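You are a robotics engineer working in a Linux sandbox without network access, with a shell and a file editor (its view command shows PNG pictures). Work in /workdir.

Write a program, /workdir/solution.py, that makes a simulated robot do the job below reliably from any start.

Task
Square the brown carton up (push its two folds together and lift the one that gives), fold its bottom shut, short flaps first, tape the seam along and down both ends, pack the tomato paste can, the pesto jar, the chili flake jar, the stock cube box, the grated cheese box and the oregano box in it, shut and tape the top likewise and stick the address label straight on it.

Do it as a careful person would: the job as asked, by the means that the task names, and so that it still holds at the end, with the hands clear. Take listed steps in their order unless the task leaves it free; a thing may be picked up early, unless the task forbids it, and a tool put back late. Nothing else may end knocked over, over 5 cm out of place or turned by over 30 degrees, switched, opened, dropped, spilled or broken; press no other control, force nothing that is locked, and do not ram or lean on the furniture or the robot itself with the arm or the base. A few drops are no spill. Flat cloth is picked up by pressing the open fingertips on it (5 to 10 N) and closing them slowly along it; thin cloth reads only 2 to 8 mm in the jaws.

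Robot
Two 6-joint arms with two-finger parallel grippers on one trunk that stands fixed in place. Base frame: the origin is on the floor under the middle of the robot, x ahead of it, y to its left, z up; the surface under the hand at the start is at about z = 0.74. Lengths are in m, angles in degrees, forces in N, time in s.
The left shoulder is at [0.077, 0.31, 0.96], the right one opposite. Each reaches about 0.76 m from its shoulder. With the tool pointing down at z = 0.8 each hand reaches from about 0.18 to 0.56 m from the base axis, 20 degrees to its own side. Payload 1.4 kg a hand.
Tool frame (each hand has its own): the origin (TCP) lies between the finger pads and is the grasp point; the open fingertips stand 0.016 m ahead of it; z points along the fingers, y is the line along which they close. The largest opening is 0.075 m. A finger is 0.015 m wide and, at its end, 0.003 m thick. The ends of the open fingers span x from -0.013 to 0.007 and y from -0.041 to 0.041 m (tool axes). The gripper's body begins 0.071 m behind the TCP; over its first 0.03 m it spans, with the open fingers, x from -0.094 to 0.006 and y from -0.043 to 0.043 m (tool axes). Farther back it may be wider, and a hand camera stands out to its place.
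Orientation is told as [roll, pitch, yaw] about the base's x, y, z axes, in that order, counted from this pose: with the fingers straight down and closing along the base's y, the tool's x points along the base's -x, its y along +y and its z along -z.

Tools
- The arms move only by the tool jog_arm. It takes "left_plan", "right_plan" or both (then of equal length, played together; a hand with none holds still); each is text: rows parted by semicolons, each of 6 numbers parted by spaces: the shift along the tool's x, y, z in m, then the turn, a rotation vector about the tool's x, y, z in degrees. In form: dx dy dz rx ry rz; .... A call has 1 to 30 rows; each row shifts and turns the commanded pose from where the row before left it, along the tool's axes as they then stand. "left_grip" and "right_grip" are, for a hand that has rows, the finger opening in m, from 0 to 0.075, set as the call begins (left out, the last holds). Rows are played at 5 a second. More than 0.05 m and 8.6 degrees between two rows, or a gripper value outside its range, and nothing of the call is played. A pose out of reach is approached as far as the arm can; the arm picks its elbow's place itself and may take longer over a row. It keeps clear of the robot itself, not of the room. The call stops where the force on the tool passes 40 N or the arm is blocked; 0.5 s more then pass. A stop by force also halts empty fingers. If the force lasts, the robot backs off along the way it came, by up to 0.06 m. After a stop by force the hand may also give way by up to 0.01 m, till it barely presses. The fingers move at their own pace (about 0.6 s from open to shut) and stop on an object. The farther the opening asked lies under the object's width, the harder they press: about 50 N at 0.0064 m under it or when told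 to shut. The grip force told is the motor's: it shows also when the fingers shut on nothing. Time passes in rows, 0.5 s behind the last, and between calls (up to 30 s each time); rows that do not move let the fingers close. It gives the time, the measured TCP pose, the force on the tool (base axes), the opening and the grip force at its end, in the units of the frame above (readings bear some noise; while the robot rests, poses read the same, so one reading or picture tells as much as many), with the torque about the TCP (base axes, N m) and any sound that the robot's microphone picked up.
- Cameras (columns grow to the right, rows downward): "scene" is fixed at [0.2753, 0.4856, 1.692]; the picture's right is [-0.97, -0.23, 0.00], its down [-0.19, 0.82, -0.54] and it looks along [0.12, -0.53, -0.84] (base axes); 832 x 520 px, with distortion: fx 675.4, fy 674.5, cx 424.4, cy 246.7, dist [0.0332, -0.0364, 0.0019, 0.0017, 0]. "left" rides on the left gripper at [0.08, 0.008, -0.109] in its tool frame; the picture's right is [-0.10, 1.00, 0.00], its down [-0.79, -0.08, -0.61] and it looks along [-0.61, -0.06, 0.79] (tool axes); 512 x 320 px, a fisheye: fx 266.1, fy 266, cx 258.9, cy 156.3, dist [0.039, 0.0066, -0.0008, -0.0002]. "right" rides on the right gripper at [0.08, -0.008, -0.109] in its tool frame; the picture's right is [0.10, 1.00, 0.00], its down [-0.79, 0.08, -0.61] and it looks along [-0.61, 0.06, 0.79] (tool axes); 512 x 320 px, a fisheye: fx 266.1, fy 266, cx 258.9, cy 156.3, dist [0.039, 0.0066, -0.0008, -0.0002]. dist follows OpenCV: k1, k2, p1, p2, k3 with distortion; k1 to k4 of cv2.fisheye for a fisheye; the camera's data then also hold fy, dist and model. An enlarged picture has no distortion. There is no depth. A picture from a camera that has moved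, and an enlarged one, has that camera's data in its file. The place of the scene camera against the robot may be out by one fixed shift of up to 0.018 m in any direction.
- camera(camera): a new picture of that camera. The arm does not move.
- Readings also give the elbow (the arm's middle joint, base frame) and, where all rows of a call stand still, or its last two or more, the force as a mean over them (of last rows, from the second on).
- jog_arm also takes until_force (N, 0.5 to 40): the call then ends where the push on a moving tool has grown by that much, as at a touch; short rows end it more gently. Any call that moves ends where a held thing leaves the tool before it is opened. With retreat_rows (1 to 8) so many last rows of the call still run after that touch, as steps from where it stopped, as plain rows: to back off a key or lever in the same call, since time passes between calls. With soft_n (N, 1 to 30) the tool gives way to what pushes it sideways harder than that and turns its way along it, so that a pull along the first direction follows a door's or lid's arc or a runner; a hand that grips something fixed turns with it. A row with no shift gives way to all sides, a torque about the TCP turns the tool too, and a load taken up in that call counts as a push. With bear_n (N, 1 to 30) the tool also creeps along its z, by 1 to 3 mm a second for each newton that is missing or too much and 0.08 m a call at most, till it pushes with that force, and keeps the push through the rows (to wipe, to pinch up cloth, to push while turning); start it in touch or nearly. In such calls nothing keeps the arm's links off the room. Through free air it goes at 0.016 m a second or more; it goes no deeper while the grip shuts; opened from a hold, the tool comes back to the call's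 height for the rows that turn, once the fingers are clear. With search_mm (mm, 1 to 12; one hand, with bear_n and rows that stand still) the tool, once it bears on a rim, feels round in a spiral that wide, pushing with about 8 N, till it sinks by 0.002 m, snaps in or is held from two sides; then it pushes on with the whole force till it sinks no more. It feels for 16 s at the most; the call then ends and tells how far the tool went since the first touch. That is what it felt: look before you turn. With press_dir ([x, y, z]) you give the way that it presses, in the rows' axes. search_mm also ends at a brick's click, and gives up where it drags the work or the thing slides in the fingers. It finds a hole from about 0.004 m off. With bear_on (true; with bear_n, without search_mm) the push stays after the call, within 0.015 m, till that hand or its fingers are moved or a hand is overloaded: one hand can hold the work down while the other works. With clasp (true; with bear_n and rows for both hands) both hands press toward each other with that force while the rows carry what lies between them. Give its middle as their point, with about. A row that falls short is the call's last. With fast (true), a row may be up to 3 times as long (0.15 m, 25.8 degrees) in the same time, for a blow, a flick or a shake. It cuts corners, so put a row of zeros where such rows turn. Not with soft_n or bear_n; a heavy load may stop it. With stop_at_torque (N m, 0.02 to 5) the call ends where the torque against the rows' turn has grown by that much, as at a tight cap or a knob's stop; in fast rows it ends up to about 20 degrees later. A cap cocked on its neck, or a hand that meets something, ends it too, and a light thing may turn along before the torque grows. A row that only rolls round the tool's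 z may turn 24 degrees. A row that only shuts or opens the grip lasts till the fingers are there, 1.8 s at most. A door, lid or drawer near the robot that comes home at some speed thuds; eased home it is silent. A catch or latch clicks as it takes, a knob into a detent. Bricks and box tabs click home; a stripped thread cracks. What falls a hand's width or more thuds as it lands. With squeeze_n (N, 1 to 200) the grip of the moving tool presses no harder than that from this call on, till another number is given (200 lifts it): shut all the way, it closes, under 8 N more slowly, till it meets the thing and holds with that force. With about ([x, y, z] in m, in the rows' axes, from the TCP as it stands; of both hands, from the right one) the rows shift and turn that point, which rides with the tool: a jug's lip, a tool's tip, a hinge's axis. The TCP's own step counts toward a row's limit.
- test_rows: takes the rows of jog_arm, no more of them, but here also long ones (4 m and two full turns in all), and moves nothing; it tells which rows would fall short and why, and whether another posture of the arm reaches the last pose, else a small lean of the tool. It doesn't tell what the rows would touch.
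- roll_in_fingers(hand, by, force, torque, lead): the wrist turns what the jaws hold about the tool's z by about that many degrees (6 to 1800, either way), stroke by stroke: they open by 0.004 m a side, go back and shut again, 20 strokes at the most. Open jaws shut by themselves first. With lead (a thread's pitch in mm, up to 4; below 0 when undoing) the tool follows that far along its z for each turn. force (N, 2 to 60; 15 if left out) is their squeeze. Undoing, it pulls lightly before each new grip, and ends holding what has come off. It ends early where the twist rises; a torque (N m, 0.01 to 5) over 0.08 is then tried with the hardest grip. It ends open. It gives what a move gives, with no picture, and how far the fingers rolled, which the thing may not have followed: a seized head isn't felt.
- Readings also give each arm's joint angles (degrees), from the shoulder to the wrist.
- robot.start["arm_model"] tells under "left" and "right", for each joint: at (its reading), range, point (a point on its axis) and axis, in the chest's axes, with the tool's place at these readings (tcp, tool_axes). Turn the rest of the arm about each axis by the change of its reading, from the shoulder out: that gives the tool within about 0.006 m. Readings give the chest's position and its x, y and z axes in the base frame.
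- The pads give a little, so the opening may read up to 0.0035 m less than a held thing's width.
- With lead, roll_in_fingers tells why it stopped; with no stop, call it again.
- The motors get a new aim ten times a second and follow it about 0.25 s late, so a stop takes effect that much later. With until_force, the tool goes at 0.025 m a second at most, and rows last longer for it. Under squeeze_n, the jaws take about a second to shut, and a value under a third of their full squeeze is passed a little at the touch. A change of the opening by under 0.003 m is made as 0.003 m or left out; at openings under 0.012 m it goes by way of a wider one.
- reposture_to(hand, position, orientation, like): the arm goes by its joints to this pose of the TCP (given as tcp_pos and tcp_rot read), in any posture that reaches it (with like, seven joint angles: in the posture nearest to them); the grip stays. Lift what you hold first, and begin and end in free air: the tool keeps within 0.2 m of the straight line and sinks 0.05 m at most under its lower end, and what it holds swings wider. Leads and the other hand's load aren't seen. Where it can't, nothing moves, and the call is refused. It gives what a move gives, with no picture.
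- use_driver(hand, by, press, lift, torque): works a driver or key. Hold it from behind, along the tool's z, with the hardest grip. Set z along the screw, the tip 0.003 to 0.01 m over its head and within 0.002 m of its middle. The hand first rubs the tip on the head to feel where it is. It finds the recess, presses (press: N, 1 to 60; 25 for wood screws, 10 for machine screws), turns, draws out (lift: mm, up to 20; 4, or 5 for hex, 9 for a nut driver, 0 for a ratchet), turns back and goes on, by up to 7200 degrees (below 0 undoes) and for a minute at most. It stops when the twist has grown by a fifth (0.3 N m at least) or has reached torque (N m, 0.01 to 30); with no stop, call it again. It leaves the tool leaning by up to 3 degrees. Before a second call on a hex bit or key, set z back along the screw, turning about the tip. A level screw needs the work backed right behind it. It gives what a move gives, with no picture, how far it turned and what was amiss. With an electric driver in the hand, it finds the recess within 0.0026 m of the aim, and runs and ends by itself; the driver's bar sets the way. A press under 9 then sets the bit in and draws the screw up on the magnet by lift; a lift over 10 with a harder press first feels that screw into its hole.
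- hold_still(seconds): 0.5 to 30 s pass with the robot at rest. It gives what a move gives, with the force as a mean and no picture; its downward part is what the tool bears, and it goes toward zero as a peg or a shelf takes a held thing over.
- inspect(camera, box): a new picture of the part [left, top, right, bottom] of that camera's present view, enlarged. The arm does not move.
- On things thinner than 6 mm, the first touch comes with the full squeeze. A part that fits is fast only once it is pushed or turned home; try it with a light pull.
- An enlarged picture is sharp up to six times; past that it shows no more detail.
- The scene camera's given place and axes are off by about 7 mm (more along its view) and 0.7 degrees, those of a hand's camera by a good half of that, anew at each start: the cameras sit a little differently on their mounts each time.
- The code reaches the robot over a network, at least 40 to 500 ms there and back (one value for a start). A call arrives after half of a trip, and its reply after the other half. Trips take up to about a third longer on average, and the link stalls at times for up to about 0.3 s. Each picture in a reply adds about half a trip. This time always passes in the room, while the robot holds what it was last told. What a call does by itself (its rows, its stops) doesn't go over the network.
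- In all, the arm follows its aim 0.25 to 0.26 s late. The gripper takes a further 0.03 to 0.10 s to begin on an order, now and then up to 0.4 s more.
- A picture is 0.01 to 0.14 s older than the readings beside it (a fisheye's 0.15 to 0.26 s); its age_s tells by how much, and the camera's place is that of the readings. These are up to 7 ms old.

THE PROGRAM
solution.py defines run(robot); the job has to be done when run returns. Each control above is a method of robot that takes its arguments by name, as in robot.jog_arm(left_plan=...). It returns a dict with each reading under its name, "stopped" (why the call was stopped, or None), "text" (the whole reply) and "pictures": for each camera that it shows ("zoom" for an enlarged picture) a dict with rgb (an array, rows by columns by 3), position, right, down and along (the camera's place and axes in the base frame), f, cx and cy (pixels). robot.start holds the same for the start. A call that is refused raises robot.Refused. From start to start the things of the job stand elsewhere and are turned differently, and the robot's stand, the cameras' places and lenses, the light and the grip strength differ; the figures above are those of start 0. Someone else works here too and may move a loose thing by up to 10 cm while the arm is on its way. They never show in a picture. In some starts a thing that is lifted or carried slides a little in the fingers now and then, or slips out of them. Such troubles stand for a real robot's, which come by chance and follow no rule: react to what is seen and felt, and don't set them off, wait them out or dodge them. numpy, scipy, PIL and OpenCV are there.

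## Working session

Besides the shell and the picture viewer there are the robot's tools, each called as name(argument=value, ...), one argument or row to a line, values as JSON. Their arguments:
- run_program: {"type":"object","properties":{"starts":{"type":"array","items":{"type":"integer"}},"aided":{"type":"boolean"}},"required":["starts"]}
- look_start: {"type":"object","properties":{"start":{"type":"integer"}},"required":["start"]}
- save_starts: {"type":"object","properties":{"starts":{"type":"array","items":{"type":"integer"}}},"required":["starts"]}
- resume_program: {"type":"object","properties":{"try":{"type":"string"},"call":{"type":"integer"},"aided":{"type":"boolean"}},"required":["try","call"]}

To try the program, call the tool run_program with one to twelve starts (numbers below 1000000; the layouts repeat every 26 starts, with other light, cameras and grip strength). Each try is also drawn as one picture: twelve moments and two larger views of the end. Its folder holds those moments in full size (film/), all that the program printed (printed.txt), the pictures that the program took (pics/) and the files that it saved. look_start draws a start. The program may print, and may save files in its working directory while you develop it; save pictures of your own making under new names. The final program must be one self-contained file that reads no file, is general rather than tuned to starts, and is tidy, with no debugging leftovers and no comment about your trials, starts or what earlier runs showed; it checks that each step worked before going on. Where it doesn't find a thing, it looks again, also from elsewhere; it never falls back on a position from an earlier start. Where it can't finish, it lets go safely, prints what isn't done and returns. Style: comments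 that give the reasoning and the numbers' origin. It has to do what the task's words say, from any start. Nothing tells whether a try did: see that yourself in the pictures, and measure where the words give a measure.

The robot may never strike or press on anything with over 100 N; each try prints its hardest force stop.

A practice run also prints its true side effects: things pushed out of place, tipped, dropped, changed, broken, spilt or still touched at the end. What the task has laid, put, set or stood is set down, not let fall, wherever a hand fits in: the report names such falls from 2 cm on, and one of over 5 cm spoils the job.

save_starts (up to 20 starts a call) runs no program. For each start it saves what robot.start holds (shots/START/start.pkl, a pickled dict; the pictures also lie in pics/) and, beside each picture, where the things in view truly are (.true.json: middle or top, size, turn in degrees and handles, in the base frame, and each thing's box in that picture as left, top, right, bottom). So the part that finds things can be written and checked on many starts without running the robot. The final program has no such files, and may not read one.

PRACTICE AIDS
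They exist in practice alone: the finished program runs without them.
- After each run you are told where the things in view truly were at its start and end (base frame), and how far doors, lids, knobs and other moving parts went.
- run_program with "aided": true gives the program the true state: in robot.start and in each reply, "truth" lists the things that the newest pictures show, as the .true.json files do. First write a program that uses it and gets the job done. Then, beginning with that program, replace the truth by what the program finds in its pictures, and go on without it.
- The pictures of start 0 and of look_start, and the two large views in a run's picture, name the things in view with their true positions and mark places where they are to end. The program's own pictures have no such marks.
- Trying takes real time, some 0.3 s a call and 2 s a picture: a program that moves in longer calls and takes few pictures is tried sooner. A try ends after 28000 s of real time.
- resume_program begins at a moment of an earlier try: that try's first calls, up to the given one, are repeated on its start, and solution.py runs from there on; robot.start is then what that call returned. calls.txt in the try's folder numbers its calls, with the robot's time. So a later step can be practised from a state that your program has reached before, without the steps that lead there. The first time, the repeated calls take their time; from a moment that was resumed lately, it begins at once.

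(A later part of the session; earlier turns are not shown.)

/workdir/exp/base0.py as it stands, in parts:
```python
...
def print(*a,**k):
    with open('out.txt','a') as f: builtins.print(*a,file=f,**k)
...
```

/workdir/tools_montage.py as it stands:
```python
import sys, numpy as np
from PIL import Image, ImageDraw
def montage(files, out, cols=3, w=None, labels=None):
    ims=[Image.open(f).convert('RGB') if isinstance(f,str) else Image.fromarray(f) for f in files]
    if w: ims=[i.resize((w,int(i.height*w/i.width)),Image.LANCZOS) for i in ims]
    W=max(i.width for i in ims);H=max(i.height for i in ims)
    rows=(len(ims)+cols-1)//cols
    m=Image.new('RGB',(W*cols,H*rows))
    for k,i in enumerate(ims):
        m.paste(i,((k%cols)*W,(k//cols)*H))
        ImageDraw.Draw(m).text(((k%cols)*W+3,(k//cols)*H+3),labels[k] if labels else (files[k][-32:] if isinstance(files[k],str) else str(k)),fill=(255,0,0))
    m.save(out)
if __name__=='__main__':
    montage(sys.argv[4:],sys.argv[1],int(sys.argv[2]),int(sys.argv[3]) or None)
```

run_program(
  starts=[7],
  aided=true,
)

```text
start 7: the program crashed; ended at 65 s after 53 calls; force stops 0; side effects: parcel left is still touched; picture: runs/031_start7/film.png
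truly, at the start (base frame, m): brown carton middle [0.451, -0.115, 0.742], turned -85.0 degrees; tomato paste can middle [0.545, 0.136, 0.78], turned 83.0 degrees; brown carton inside top [0.407, -0.119, 0.828], turned -85.0 degrees; pesto jar middle [0.447, 0.14, 0.782], turned 88.0 degrees; chili flake jar middle [0.349, 0.143, 0.784], turned 93.0 degrees; stock cube box middle [0.548, 0.236, 0.764], turned 87.0 degrees; grated cheese box middle [0.45, 0.24, 0.778], turned 92.0 degrees; oregano box middle [0.352, 0.243, 0.774], turned 86.0 degrees; address label middle [0.608, -0.493, 0.815], turned -89.0 degrees; brown carton front bottom flap middle [0.357, -0.123, 0.742], turned to 0.0 degrees (shut 90.0, open 0.0); brown carton left bottom flap middle [0.358, -0.088, 0.749], turned to 0.0 degrees (shut 90.0, open 0.0); brown carton back bottom flap middle [0.373, -0.293, 0.752], turned to 0.0 degrees (shut 90.0, open 0.0); brown carton left wall middle [0.448, -0.08, 0.749], turned to 2.0 degrees (shut 90.0, open 0.0); brown carton back wall middle [0.467, -0.284, 0.752], turned to 178.0 degrees (shut 90.0, open 0.0); brown carton left top flap middle [0.537, -0.072, 0.749], turned to 0.0 degrees (shut 90.0, open 0.0); brown carton front top flap middle [0.544, -0.106, 0.742], turned to 0.0 degrees (shut 90.0, open 0.0)
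truly, at the end (base frame, m): brown carton middle [0.442, -0.072, 0.742], turned -81.0 degrees; tomato paste can middle [0.545, 0.136, 0.78], turned 83.0 degrees; brown carton inside top [0.398, -0.079, 0.828], turned -81.0 degrees; pesto jar middle [0.447, 0.14, 0.782], turned 88.0 degrees; chili flake jar middle [0.349, 0.143, 0.784], turned 93.0 degrees; stock cube box middle [0.548, 0.236, 0.764], turned 87.0 degrees; grated cheese box middle [0.45, 0.24, 0.778], turned 92.0 degrees; oregano box middle [0.352, 0.243, 0.774], turned 86.0 degrees; address label middle [0.608, -0.493, 0.815], turned -89.0 degrees; brown carton left wall middle [0.436, -0.037, 0.749], turned to 2.0 degrees (shut 90.0, open 0.0); brown carton left top flap middle [0.525, -0.023, 0.749], turned to 0.0 degrees (shut 90.0, open 0.0); brown carton right wall middle [0.475, -0.274, 0.745], turned to 2.0 degrees (shut 90.0, open 0.0); brown carton left bottom flap middle [0.347, -0.052, 0.749], turned to 0.0 degrees (shut 90.0, open 0.0); brown carton front top flap middle [0.534, -0.057, 0.742], turned to 0.1 degrees (shut 90.0, open 0.0); brown carton right bottom flap middle [0.387, -0.289, 0.745], turned to 0.1 degrees (shut 90.0, open 0.0); brown carton back wall middle [0.47, -0.24, 0.752], turned to 178.0 degrees (shut 90.0, open 0.0)
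truly, parts that move: brown carton front bottom flap turns from 90 (shut) to 0 (open) degrees: 0 at the start, 0 to 0 on the way, 0 at the end; brown carton left bottom flap turns from 90 (shut) to 0 (open) degrees: 0 at the start, 0 to 0 on the way, 0 at the end; brown carton back bottom flap turns from 90 (shut) to 0 (open) degrees: 0 at the start, 0 to 0 on the way, 0 at the end; brown carton left wall turns from 90 (shut) to 0 (open) degrees: 2 at the start, 2 to 2 on the way, 2 at the end; brown carton back wall turns from 90 (shut) to 0 (open) degrees: 178 at the start, 178 to 178 on the way, 178 at the end; brown carton left top flap turns from 90 (shut) to 0 (open) degrees: 0 at the start, 0 to 0 on the way, 0 at the end; brown carton front top flap turns from 90 (shut) to 0 (open) degrees: 0 at the start, 0 to 0.1 on the way, 0.1 at the end; brown carton back top flap turns from 90 (shut) to 0 (open) degrees: 0 at the start, 0 to 0 on the way, 0 at the end
Traceback (most recent call last):
  File "solution.py", line 464, in run
    open_carton(b); overbend(b); standup(b,8,25)
    ~~~~~~~~~~~^^^
  File "solution.py", line 420, in open_carton
    b.play({L:[p[0] for p in P],R:[p[1] for p in P]}); st(b)
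    ~~~~~~^^^^^^^^^^^^^^^^^^^^^^^^^^^^^^^^^^^^^^^^^^^
  File "solution.py", line 262, in play
    r=s.call('jog_arm',**k,**kw)
  File "solution.py", line 230, in call
    r=getattr(s.robot,name)(**k); s.n+=1
Refused: row 1 steps farther than a row can; nothing moved
```

```bash
cd /workdir; cat runs/031_start7/out.txt | cut -c1-220 | head -40
```

```text
STOP stopped in row 7 (left hand): the force on the tool changed by as much []
3 t=7.3 left p=[0.4386 0.0196 0.7588] dp=[0. 0. 0.] dr=[-0.6  0.3 -0.1] dq=[-0.3  0.1 -0.  -0.  -0.8 -0.1] F=[3.2, -1.1, 1.4] gap=0.0
STOP stopped in row 8 (right hand): the force on the tool changed by as muc []
4 t=9.7 right p=[ 0.4747 -0.3797  0.7624] dp=[0. 0. 0.] dr=[-0.3 -0.   0.1] dq=[ 0.2 -0.1  0.1 -0.1  0.3  0. ] F=[-2.6, 1.0, 1.3] gap=0.075
trial 2.5 9
12 C452,-93,742 y-86 t0 bw=178 lw=2 
16 C452,-93,742 y-86 t0 bw=178 lw=2 
20 C452,-93,742 y-86 t0 bw=178 lw=2 
23 C452,-93,742 y-86 t0 bw=178 lw=2 
trial 1 8
12 C450,-90,742 y-85 t0 bw=178 lw=2 
16 C450,-90,742 y-85 t0 bw=178 lw=2 
20 C450,-90,742 y-85 t0 bw=178 lw=2 
23 C450,-90,742 y-85 t0 bw=178 lw=2 
trial 3.5 8
12 C447,-87,742 y-84 t0 bw=178 lw=2 
16 C447,-87,742 y-84 t0 bw=178 lw=2 
20 C447,-87,742 y-84 t0 bw=178 lw=2 
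23 C447,-87,742 y-84 t0 bw=178 lw=2 
trial 2 7
12 C447,-88,742 y-83 t0 bw=178 lw=2 
16 C447,-88,742 y-83 t0 bw=178 lw=2 
20 C447,-88,742 y-83 t0 bw=178 lw=2 
23 C447,-88,742 y-83 t0 bw=178 lw=2 
trial 3 11
12 C445,-85,742 y-82 t0 bw=178 lw=2 
16 C445,-85,742 y-82 t0 bw=178 lw=2 
20 C445,-85,742 y-82 t0 bw=178 lw=2 
23 C445,-85,742 y-82 t0 bw=178 lw=2 
trial 1 10
12 C444,-83,742 y-82 t0 bw=178 lw=2 
16 C444,-83,742 y-82 t0 bw=178 lw=2 
20 C444,-83,742 y-82 t0 bw=178 lw=2 
23 C444,-83,742 y-82 t0 bw=178 lw=2 
```

View /workdir/runs/031_start7/film.png

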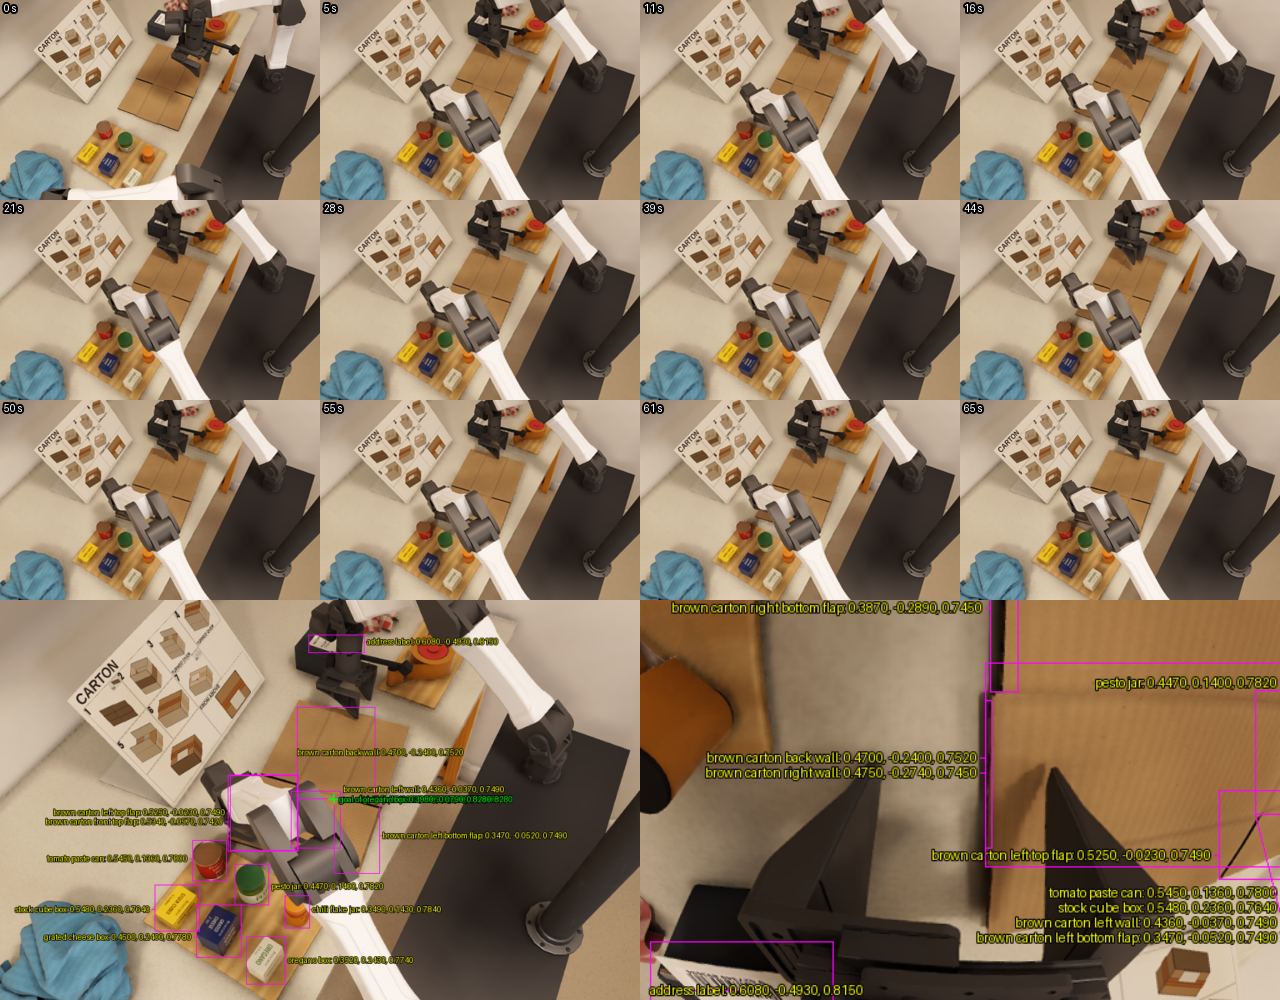

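```bash
cd /workdir; for d in runs/*; do echo -n "$d:$(ls $d/pics 2>/dev/null| grep -c png) "; done; echo; ls -t tmp | head -30; cat exp/e9.py exp/e10.py exp/e12.py
```

```text
runs/003_start1:3 runs/004_start1:11 runs/005_start24:11 runs/006_start23:7 runs/007_start24:9 runs/008_start24:7 runs/009_start24:7 runs/010_start24:1 runs/011_start11:6 runs/012_start11:2 runs/013_start11:5 runs/014_start11:1 runs/015_start24:9 runs/016_start24:5 runs/017_start24:5 runs/018_start24:0 runs/019_start24:6 runs/020_start11:1 runs/021_start11:2 runs/022_start11:4 runs/023_start11:7 runs/024_start11:1 runs/025_start11:2 runs/026_start24:3 runs/027_start37:5 runs/028_start37:0 runs/029_start37:2 runs/030_start37:1 runs/031_start7:3 
dry
m.png
reach2.py
reach.py
m1.png
m2.png
def run(robot):
    b=Bot0(robot); L,R='left','right'
    G=pose([0.337,-0.535,0.772],rot(Z,-90)@DOWN); print(inverse(R,G))
    b.play({R:b.jpath(R,shifted(G,[0,0,0.12]))},grip={R:0.06})
    b.play({R:b.lpath(R,G,step=0.02)}); snap(b,R)
    b.play({R:[G]*5},grip={R:0}); st(b,R); print(b.r['right_finger_gap'],b.r['right_finger_force']); snap(b,R)
    b.play({R:b.lpath(R,shifted(G,[0,0,0.06]),step=0.01)}); st(b,R); print(tru(b,'red tape gun')); snap(b,R)
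    b.play({R:b.lpath(R,shifted(G,[0.02,0.05,0.19]),step=0.02)}); st(b,R); print(tru(b,'red tape gun'))
    T=gunT([0.45,-0.2,0.9],40); print(T,inverse(R,T))
    b.play({R:b.jpath(R,T,ang=5)}); st(b,R); print(tru(b,'red tape gun'), b.r['right_moment']); snap(b,R); snap(b,'scene')
    look(b,L,vec(0.45,-0.15,0.9),(0.25,-1,-0.4),0.35,(0,0,-1)); snap(b,L)
    print(tru(b,'red tape gun'))
    b.save()
def run(robot):
    b=resume(robot,'015_start24',8); L,R='left','right'
    phi=30; t=rot(Z,phi)@Y; p0=vec(0.51,-0.10,0.74+0.014+0.012)
    b.play({L:b.jpath(L,pose([0.3,0.4,1.0],DOWN))})
    b.play({R:b.jpath(R,gff(gunT(p0+0.2*Z,50,phi)),ang=5)}); gst(b); print(tru(b,'red tape gun'))
    b.play({R:dense(b,R,[gff(gunT(p0+0.02*Z,50,phi))],0.03)}); gst(b)
    for a in (33,75,100,125,138):
        b.play({R:dense(b,R,[gff(gunT(p0+0.02*Z,a,phi))],0.03)})
        b.play({R:dense(b,R,[gff(gunT(p0,a,phi),F*-Z) for F in (0,4,8,10,10,10,10,10,10,10,10,10,10)],0.01)}); gst(b); print(tru(b,'red tape gun'))
        b.play({R:dense(b,R,[gff(gunT(p0+0.06*t,a,phi),10*-Z+3*t)],0.005)}); gst(b); print(ang(b))
        b.play({R:dense(b,R,[gff(gunT(p0+0.06*t+0.02*Z,a,phi))],0.02)}); gst(b)
        zoom(b,p0+0.05*t,0.12)
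    b.save()
def run(robot):
    b=resume(robot,'020_start11',34); L,R='left','right'
    c=tru(b,'brown carton'); phi0=c['yaw']+90; Q=rot(Z,phi0); u=Q@Y
    C0=vec(*c['centre'][:2],0.828)-0.012*u; C1=vec(0.43,-0.06,0.74+0.085+0.0505); phi1=-7
    tip={L:vec(0.005,0,0.016),R:vec(0.005,0,0.016)}
    def P(h,C,phi,turn,out,F):
        Q=rot(Z,phi); u=Q@Y
        Rm=claspR(h,Q,17+turn,42,1)
        return ff(h,tipT(C+SIDE[h]*u*(0.1235+out),Rm,tip[h]),-SIDE[h]*u*F+Z*F*0.07,tip[h])
    def S(): b.call('camera',camera='scene'); st(b)
    b.play({R:b.jpath(R,pose([0.44,-0.36,1.0],rot(Y,-30)@DOWN))})
    b.play({h:b.jpath(h,shifted(P(h,C0,phi0,0,0.04,0),0.07*Z)) for h in HANDS},grip={L:0.075,R:0.075})
    b.play({h:dense(b,h,[P(h,C0,phi0,0,0.02,0)],0.02) for h in HANDS})
    b.play({h:[P(h,C0,phi0,0,o,F) for o,F in ((0.012,0),(0.006,0),(0,0),(0,3),(0,6),(0,8))] for h in HANDS}); st(b)
    n=5
    b.play({h:[P(h,C0+Z*0.09*(i+1)/n,phi0,0,0,8) for i in range(n)] for h in HANDS}); S()
    n=20
    for k in range(4):
        b.play({h:[P(h,C0+0.09*Z+(C1-C0-0.06*Z)*(i+1)/n,phi0+(phi1-phi0)*(i+1)/n,90*(i+1)/n,0,8) for i in range(5*k,5*k+5)] for h in HANDS}); S()
    n=5
    b.play({h:[P(h,C1+Z*0.03*(1-(i+1)/n),phi1,90,0,8) for i in range(n)] for h in HANDS}); st(b)
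    b.play({h:[P(h,C1,phi1,90,o,F) for o,F in ((0,4),(0,0),(0.015,0),(0.03,0))] for h in HANDS}); st(b)
    b.play({h:b.jpath(h,pose([0.4,-0.06+SIDE[h]*0.26,1.03],rot(Y,-35)@DOWN)) for h in HANDS})
    S(); print(flaps(b))
    b.save()
```

```bash
cd /workdir; ls runs/015_start24/pics/*.png runs/016_start24/pics/*.png runs/017_start24/pics/*.png runs/019_start24/pics/*.png runs/026_start24/pics/*.png | xargs -n1 basename | tr '\n' ' '; python3 tools_montage.py tmp/m.png 3 640 runs/015_start24/pics/*.png runs/017_start24/pics/*.png >/dev/null; python3 -c "
from PIL import Image; print(Image.open('/workdir/tmp/m.png').size)"
```

```text
000_left.png 000_right.png 000_scene.png 004_right.png 006_right.png 009_right.png 014_right.png 015_scene.png 017_left.png 018_scene.png 019_zoom.png 026_zoom.png 033_zoom.png 036_zoom.png 023_scene.png 024_zoom.png 027_zoom.png 031_zoom.png 035_zoom.png 024_scene.png 025_zoom.png 032_zoom.png 039_zoom.png 046_zoom.png 053_zoom.png 000_left.png 000_right.png 000_scene.png (1920, 2000)
```

View /workdir/tmp/m.png

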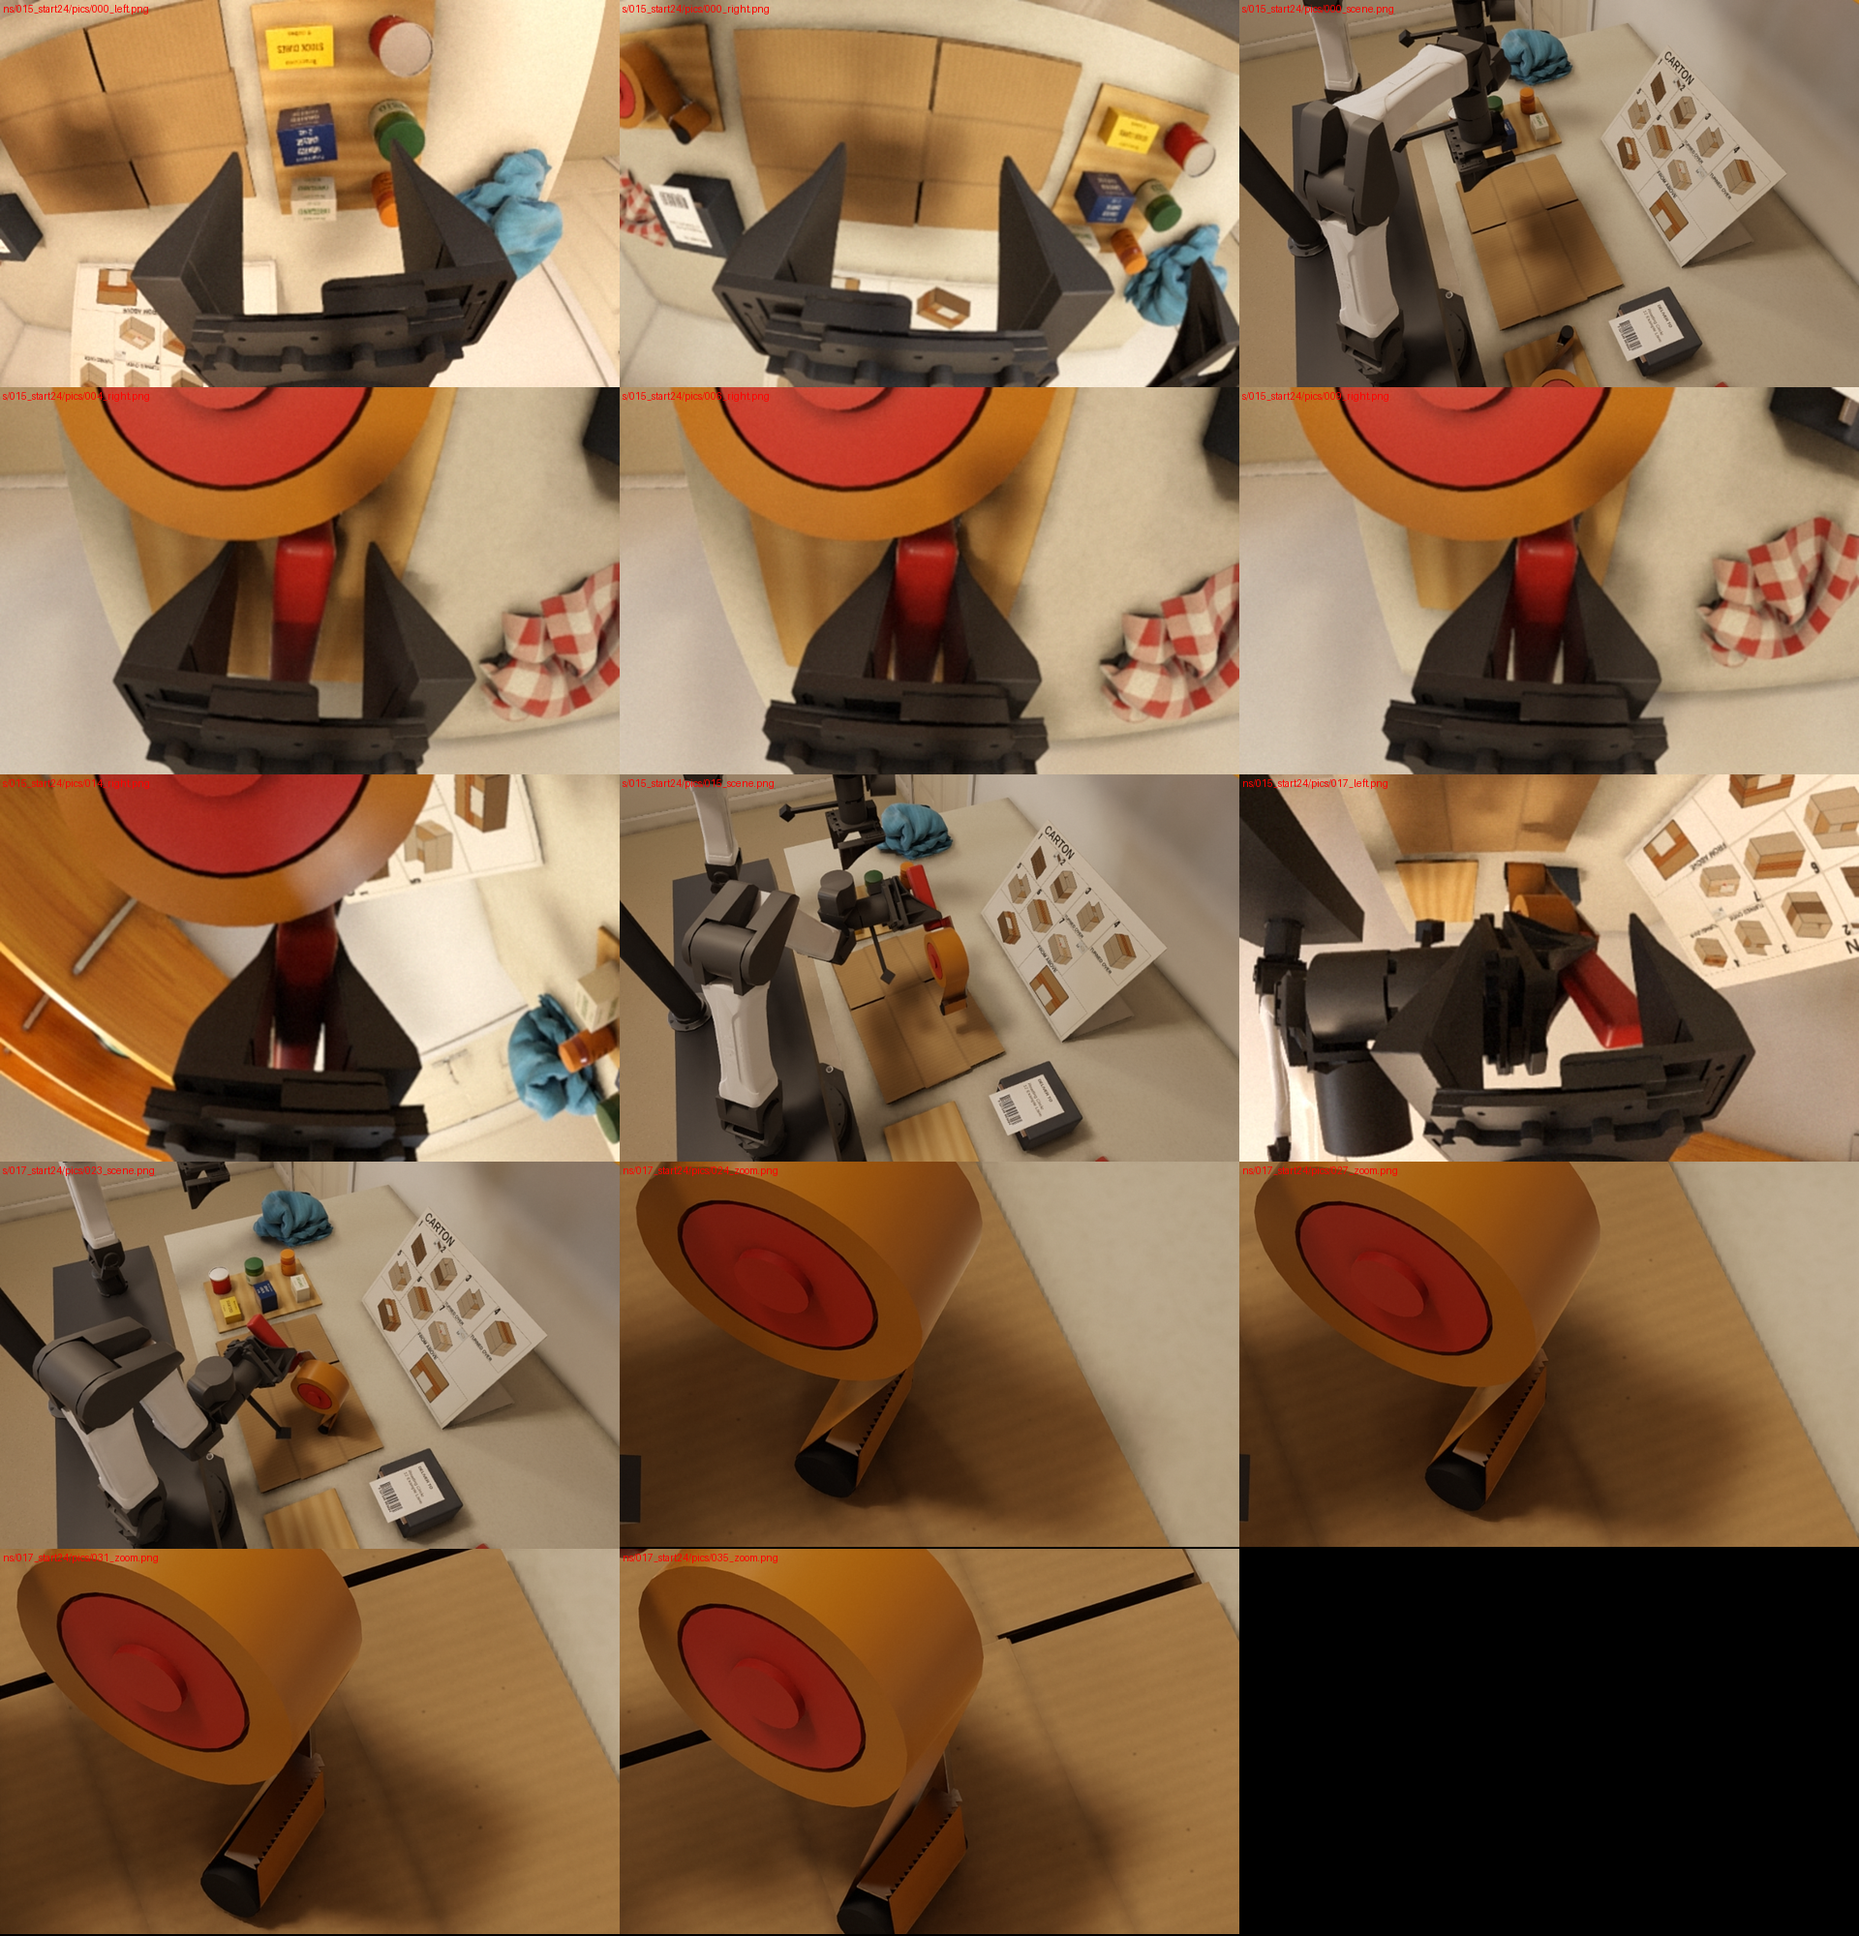

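```bash
cd /workdir; python3 tools_montage.py tmp/m.png 5 380 runs/004_start1/pics/0{0[1-9],[1-9]?}*.png runs/005_start24/pics/0{0[1-9],[1-9]?}*.png runs/006_start23/pics/0{0[1-9],[1-9]?}*.png runs/007_start24/pics/0{0[1-9],[1-9]?}*.png 2>&1 | tail -1
```

```text
FileNotFoundError: [Errno 2] No such file or directory: 'runs/004_start1/pics/0[1-9]?*.png'
```

```bash
cd /workdir; python3 tools_montage.py tmp/m.png 5 320 $(ls runs/00[4567]_*/pics/*.png | grep -v /000_) 2>&1 | tail -1
```

```text
(no output)
```

View /workdir/tmp/m.png

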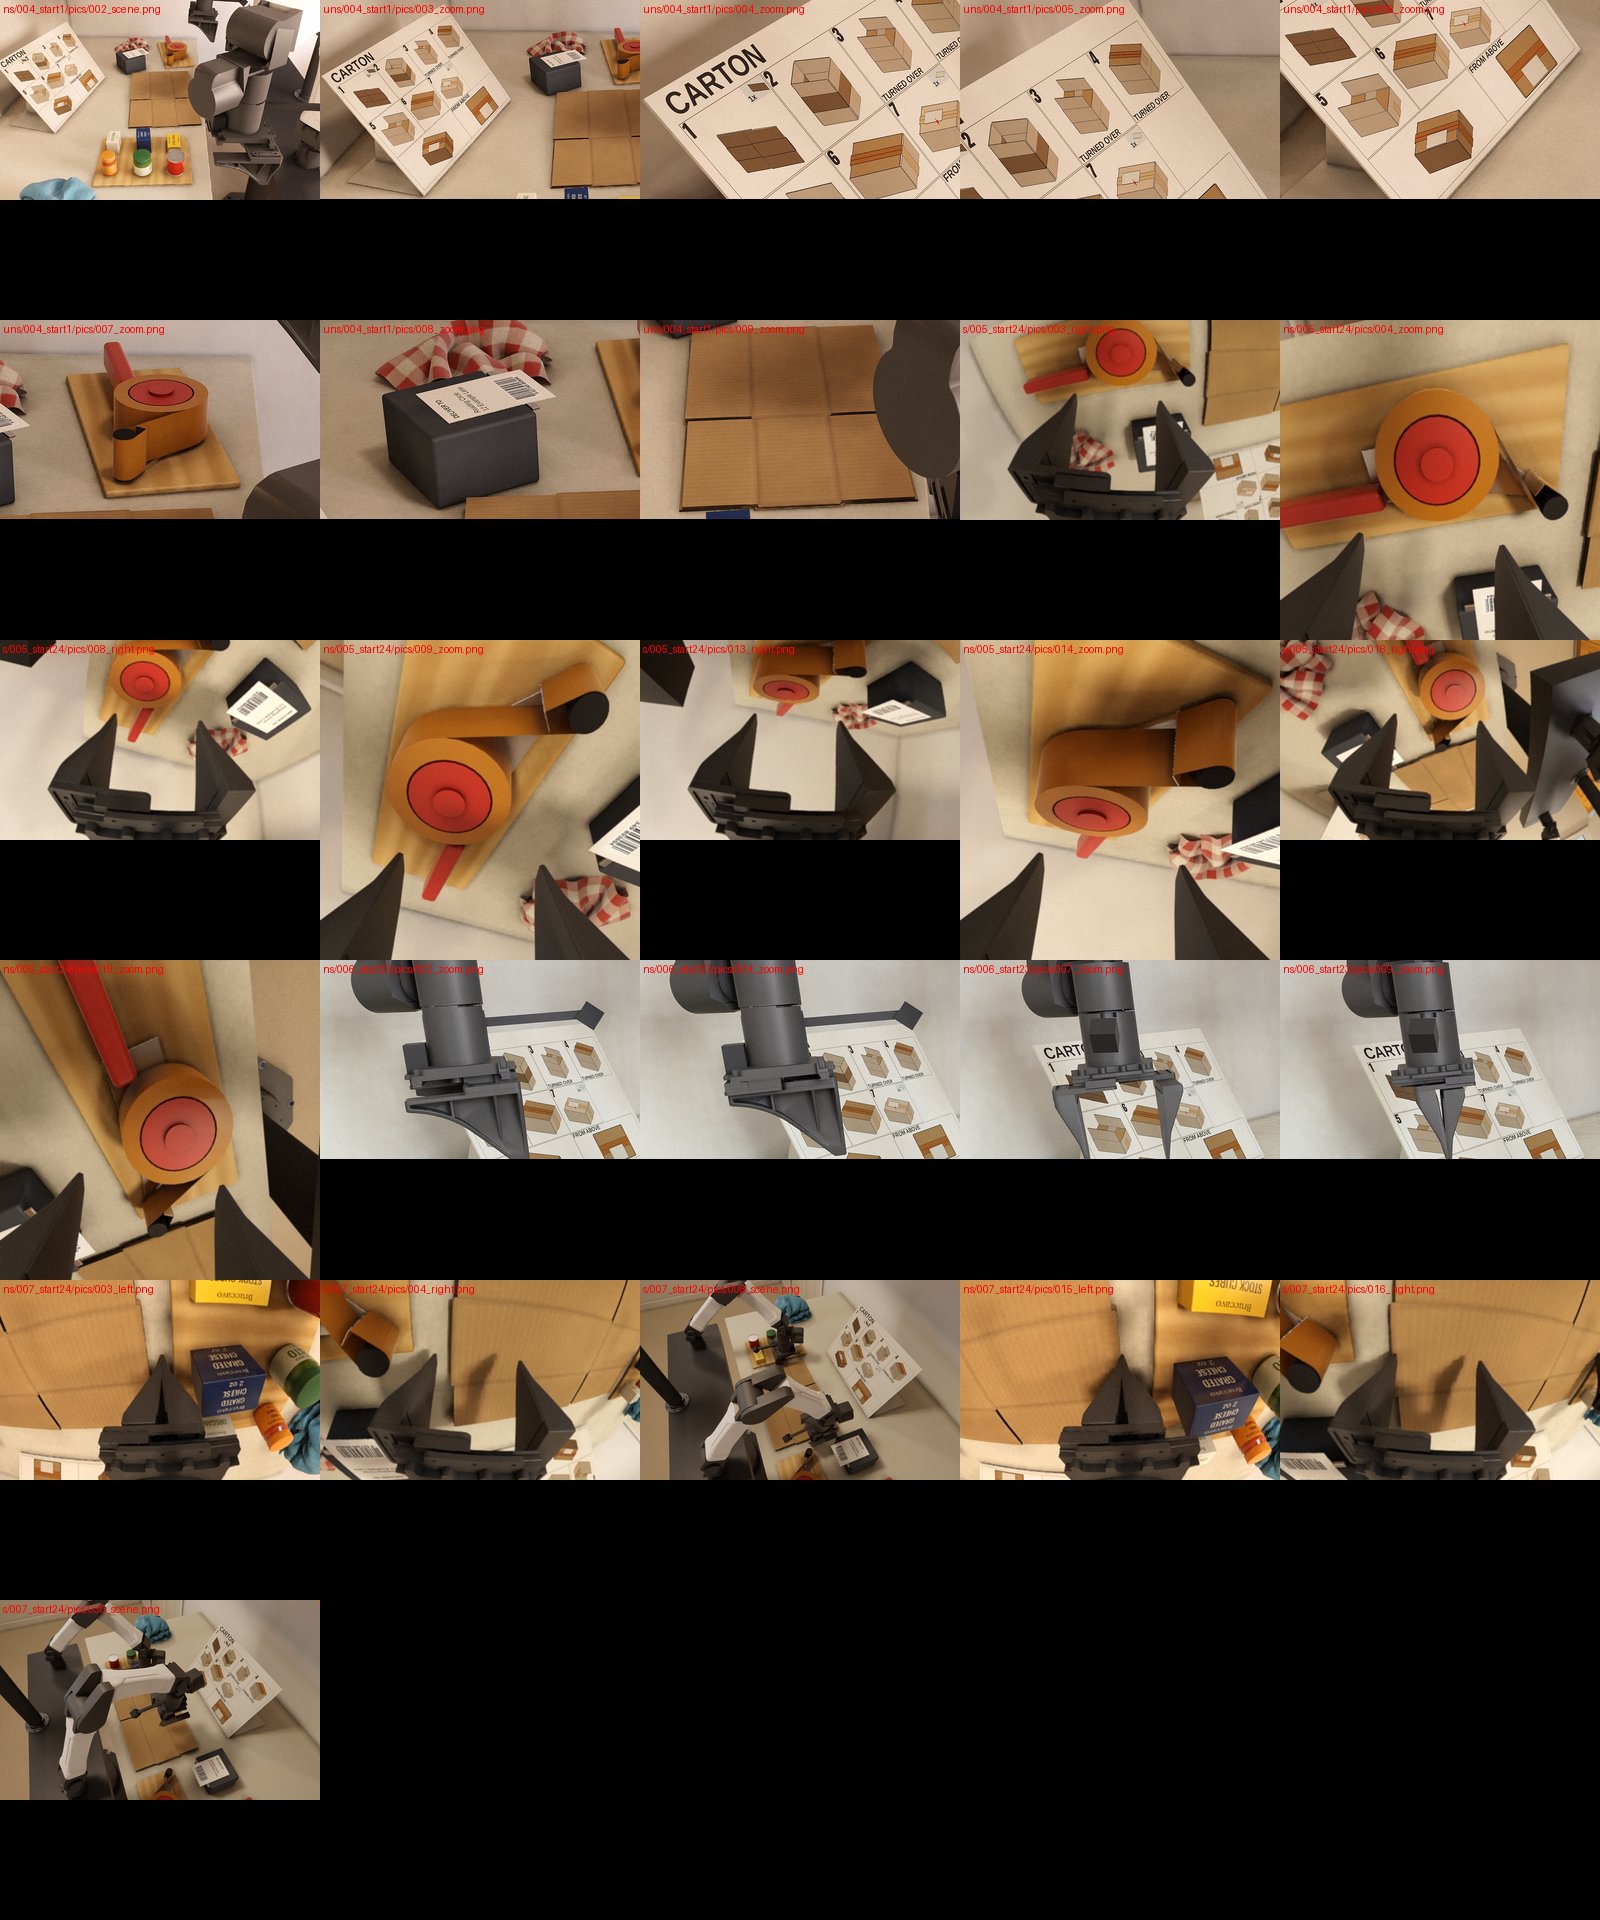

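```bash
cd /workdir; python3 tools_montage.py tmp/m.png 2 700 runs/005_start24/pics/004_zoom.png runs/005_start24/pics/009_zoom.png; cat runs/019_start24/out.txt | cut -c1-330 | head -12
```

```text
11 roller 511,-97,967 alpha 51 push [ 0.6 -0.7 -0.8] F [0.6, 1.2, -3.9] []
{'name': 'red tape gun', 'centre': [0.485, -0.05, 1.106], 'size': [0.307, 0.125, 0.058], 'yaw': -57.0, 'tilt': 91, 'foot_top_z': [0.949, 1.263], 'handles': [[0.444, 0.013, 1.165]]}
12 roller 511,-98,788 alpha 51 push [ 3.2 -0.6 -2.8] F [-1.1, -0.1, -1.2] []
14 roller 506,-98,758 alpha 34 push [-0.2 -0.2 -8.4] F [-0.5, 0.9, 5.2] []
{'name': 'red tape gun', 'centre': [0.465, -0.018, 0.881], 'size': [0.307, 0.125, 0.058], 'yaw': -58.0, 'tilt': 89, 'foot_top_z': [0.748, 1.015], 'handles': [[0.418, 0.057, 0.916]]}
15 roller 477,-36,758 alpha 36 push [-3.1  1.5 -7.1] F [-0.2, -1.4, 5.2] []
C390,10,742 y-90 t0 lw=2 
16 roller 480,-46,786 alpha 34 push [ 2.7 -1.3 -1.9] F [2.6, 3.3, -7.6] []
20 roller 505,-102,761 alpha 75 push [  1.1   0.2 -10.6] F [1.1, 0.6, 4.5] []
{'name': 'red tape gun', 'centre': [0.516, -0.113, 0.915], 'size': [0.307, 0.125, 0.058], 'yaw': -59.0, 'tilt': 90, 'foot_top_z': [0.75, 1.079], 'handles': [[0.494, -0.076, 0.999]]}
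21 roller 471,-40,762 alpha 77 push [  0.8   1.9 -11.1] F [-0.1, -2.0, 5.0] []
C390,10,742 y-90 t0 bw=178 lw=2 
```

View /workdir/tmp/m.png

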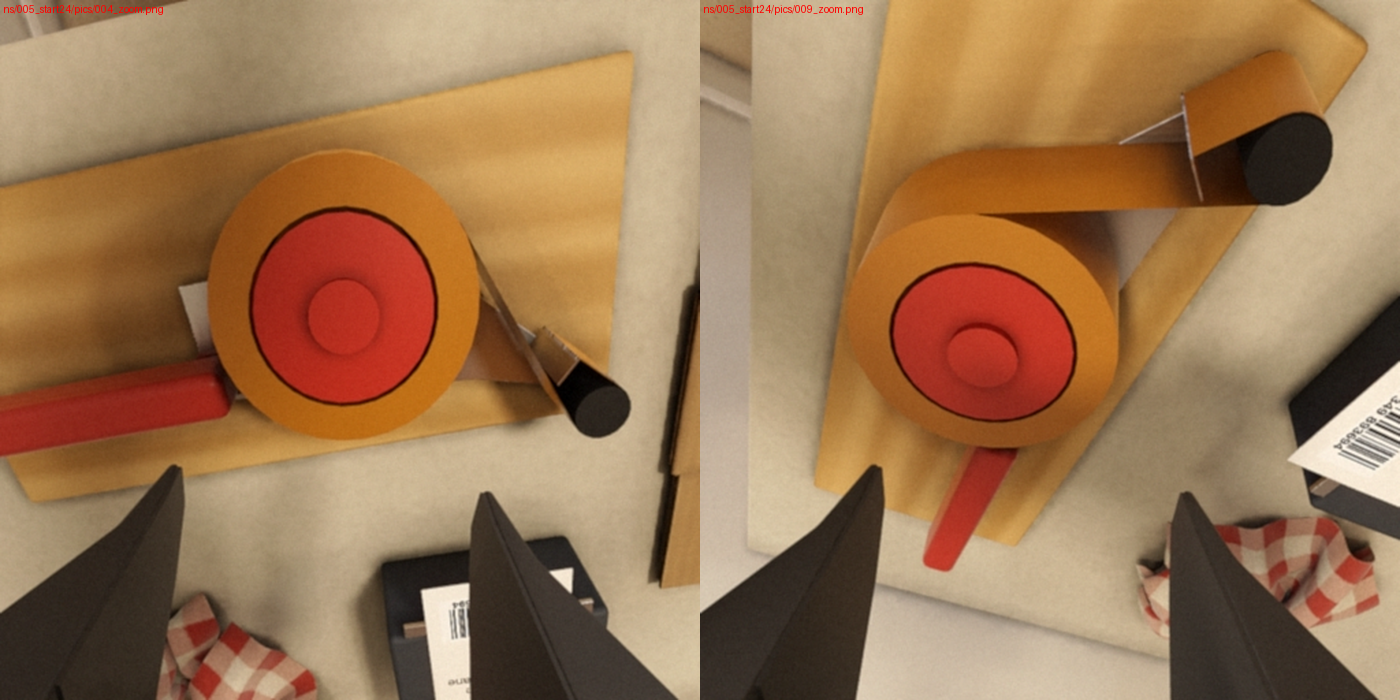

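```bash
cd /workdir
python3 - <<'E'
import json
d=json.load(open('/workdir/shots/7/pics/000_right.true.json')); print(d.keys())
for t in d['things']: print(t)
print(json.load(open('/workdir/shots/7/pics/000_right.json')))
E
```

```text
dict_keys(['time_s', 'things'])
{'name': 'brown carton', 'centre': [0.451, -0.115, 0.742], 'size': [0.24, 0.101, 0.004], 'yaw': -85.0, 'tilt': 0, 'foot_top_z': [0.74, 0.743]}
{'name': 'tomato paste can', 'centre': [0.545, 0.136, 0.78], 'size': [0.053, 0.053, 0.062], 'yaw': 83.0, 'tilt': 0, 'foot_top_z': [0.749, 0.811], 'box': [391, 181, 431, 227]}
{'name': 'brown carton inside', 'top': [0.407, -0.119, 0.828], 'size': [0.228, 0.158], 'yaw': -85.0}
{'name': 'pesto jar', 'centre': [0.447, 0.14, 0.782], 'size': [0.054, 0.054, 0.066], 'yaw': 88.0, 'tilt': 0, 'foot_top_z': [0.749, 0.815], 'box': [414, 141, 457, 190]}
{'name': 'chili flake jar', 'centre': [0.349, 0.143, 0.784], 'size': [0.042, 0.042, 0.07], 'yaw': 93.0, 'tilt': 0, 'foot_top_z': [0.749, 0.819], 'box': [440, 92, 486, 140]}
{'name': 'stock cube box', 'centre': [0.548, 0.236, 0.764], 'size': [0.066, 0.042, 0.03], 'yaw': 87.0, 'tilt': 0, 'foot_top_z': [0.749, 0.779], 'box': [426, 186, 465, 214]}
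{'name': 'grated cheese box', 'centre': [0.45, 0.24, 0.778], 'size': [0.06, 0.045, 0.058], 'yaw': 92.0, 'tilt': 0, 'foot_top_z': [0.749, 0.807], 'box': [452, 148, 498, 190]}
{'name': 'oregano box', 'centre': [0.352, 0.243, 0.774], 'size': [0.056, 0.036, 0.05], 'yaw': 86.0, 'tilt': 0, 'foot_top_z': [0.749, 0.799], 'box': [479, 102, 522, 142]}
{'name': 'address label', 'centre': [0.608, -0.493, 0.815], 'size': [0.076, 0.114, 0.0], 'yaw': -89.0, 'tilt': 0, 'foot_top_z': [0.814, 0.816], 'box': [61, 192, 101, 232]}
{'name': 'brown carton front bottom flap', 'centre': [0.357, -0.123, 0.742], 'handles': [[0.319, -0.088, 0.742]], 'moves': 'turns', 'axis': [-0.09, 1.0, 0.0], 'pivot': [0.4, -0.119, 0.742], 'now': 0.0, 'shut_open': [90.0, 0.0], 'box': [201, 55, 377, 115]}
{'name': 'brown carton left bottom flap', 'centre': [0.358, -0.088, 0.749], 'handles': [[0.326, -0.118, 0.75]], 'moves': 'turns', 'axis': [0.09, -1.0, 0.03], 'pivot': [0.401, -0.084, 0.749], 'now': 0.0, 'shut_open': [90.0, 0.0], 'box': [254, 58, 378, 120]}
{'name': 'brown carton back bottom flap', 'centre': [0.373, -0.293, 0.752], 'handles': [[0.342, -0.335, 0.752]], 'moves': 'turns', 'axis': [0.09, -1.0, 0.0], 'pivot': [0.416, -0.289, 0.752], 'now': 0.0, 'shut_open': [90.0, 0.0], 'box': [91, 58, 253, 121]}
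{'name': 'brown carton left wall', 'centre': [0.448, -0.08, 0.749], 'moves': 'turns', 'axis': [-1.0, -0.09, 0.0], 'pivot': [0.456, -0.164, 0.75], 'now': 2.0, 'shut_open': [90.0, 0.0], 'box': [255, 114, 367, 168]}
{'name': 'brown carton back wall', 'centre': [0.467, -0.284, 0.752], 'moves': 'turns', 'axis': [-1.0, -0.09, 0.0], 'pivot': [0.478, -0.403, 0.75], 'now': 178.0, 'shut_open': [90.0, 0.0], 'box': [108, 114, 258, 169]}
{'name': 'brown carton left top flap', 'centre': [0.537, -0.072, 0.749], 'handles': [[0.572, -0.068, 0.749]], 'moves': 'turns', 'axis': [-0.09, 1.0, -0.03], 'pivot': [0.494, -0.075, 0.749], 'now': 0.0, 'shut_open': [90.0, 0.0], 'box': [259, 165, 324, 202]}
{'name': 'brown carton front top flap', 'centre': [0.544, -0.106, 0.742], 'handles': [[0.579, -0.103, 0.742]], 'moves': 'turns', 'axis': [0.09, -1.0, 0.0], 'pivot': [0.501, -0.11, 0.742], 'now': 0.0, 'shut_open': [90.0, 0.0], 'box': [255, 168, 260, 200]}
{'position': [0.2136, -0.1666, 1.095], 'right': [-0.0993, 0.9951, 0.0048], 'down': [0.7863, 0.0755, 0.6132], 'along': [0.6098, 0.0646, -0.7899], 'f': 266.1, 'cx': 258.9, 'cy': 156.3, 'fy': 266.0, 'dist': [0.039, 0.0066, -0.0008, -0.0002], 'model': 'fisheye', 'age_s': 0.195}
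```

```bash
cd /workdir; python3 tools_montage.py tmp/m.png 5 380 $(for i in $(seq 0 24); do echo shots/$i/pics/000_scene.png; done)
```

```text
(no output)
```

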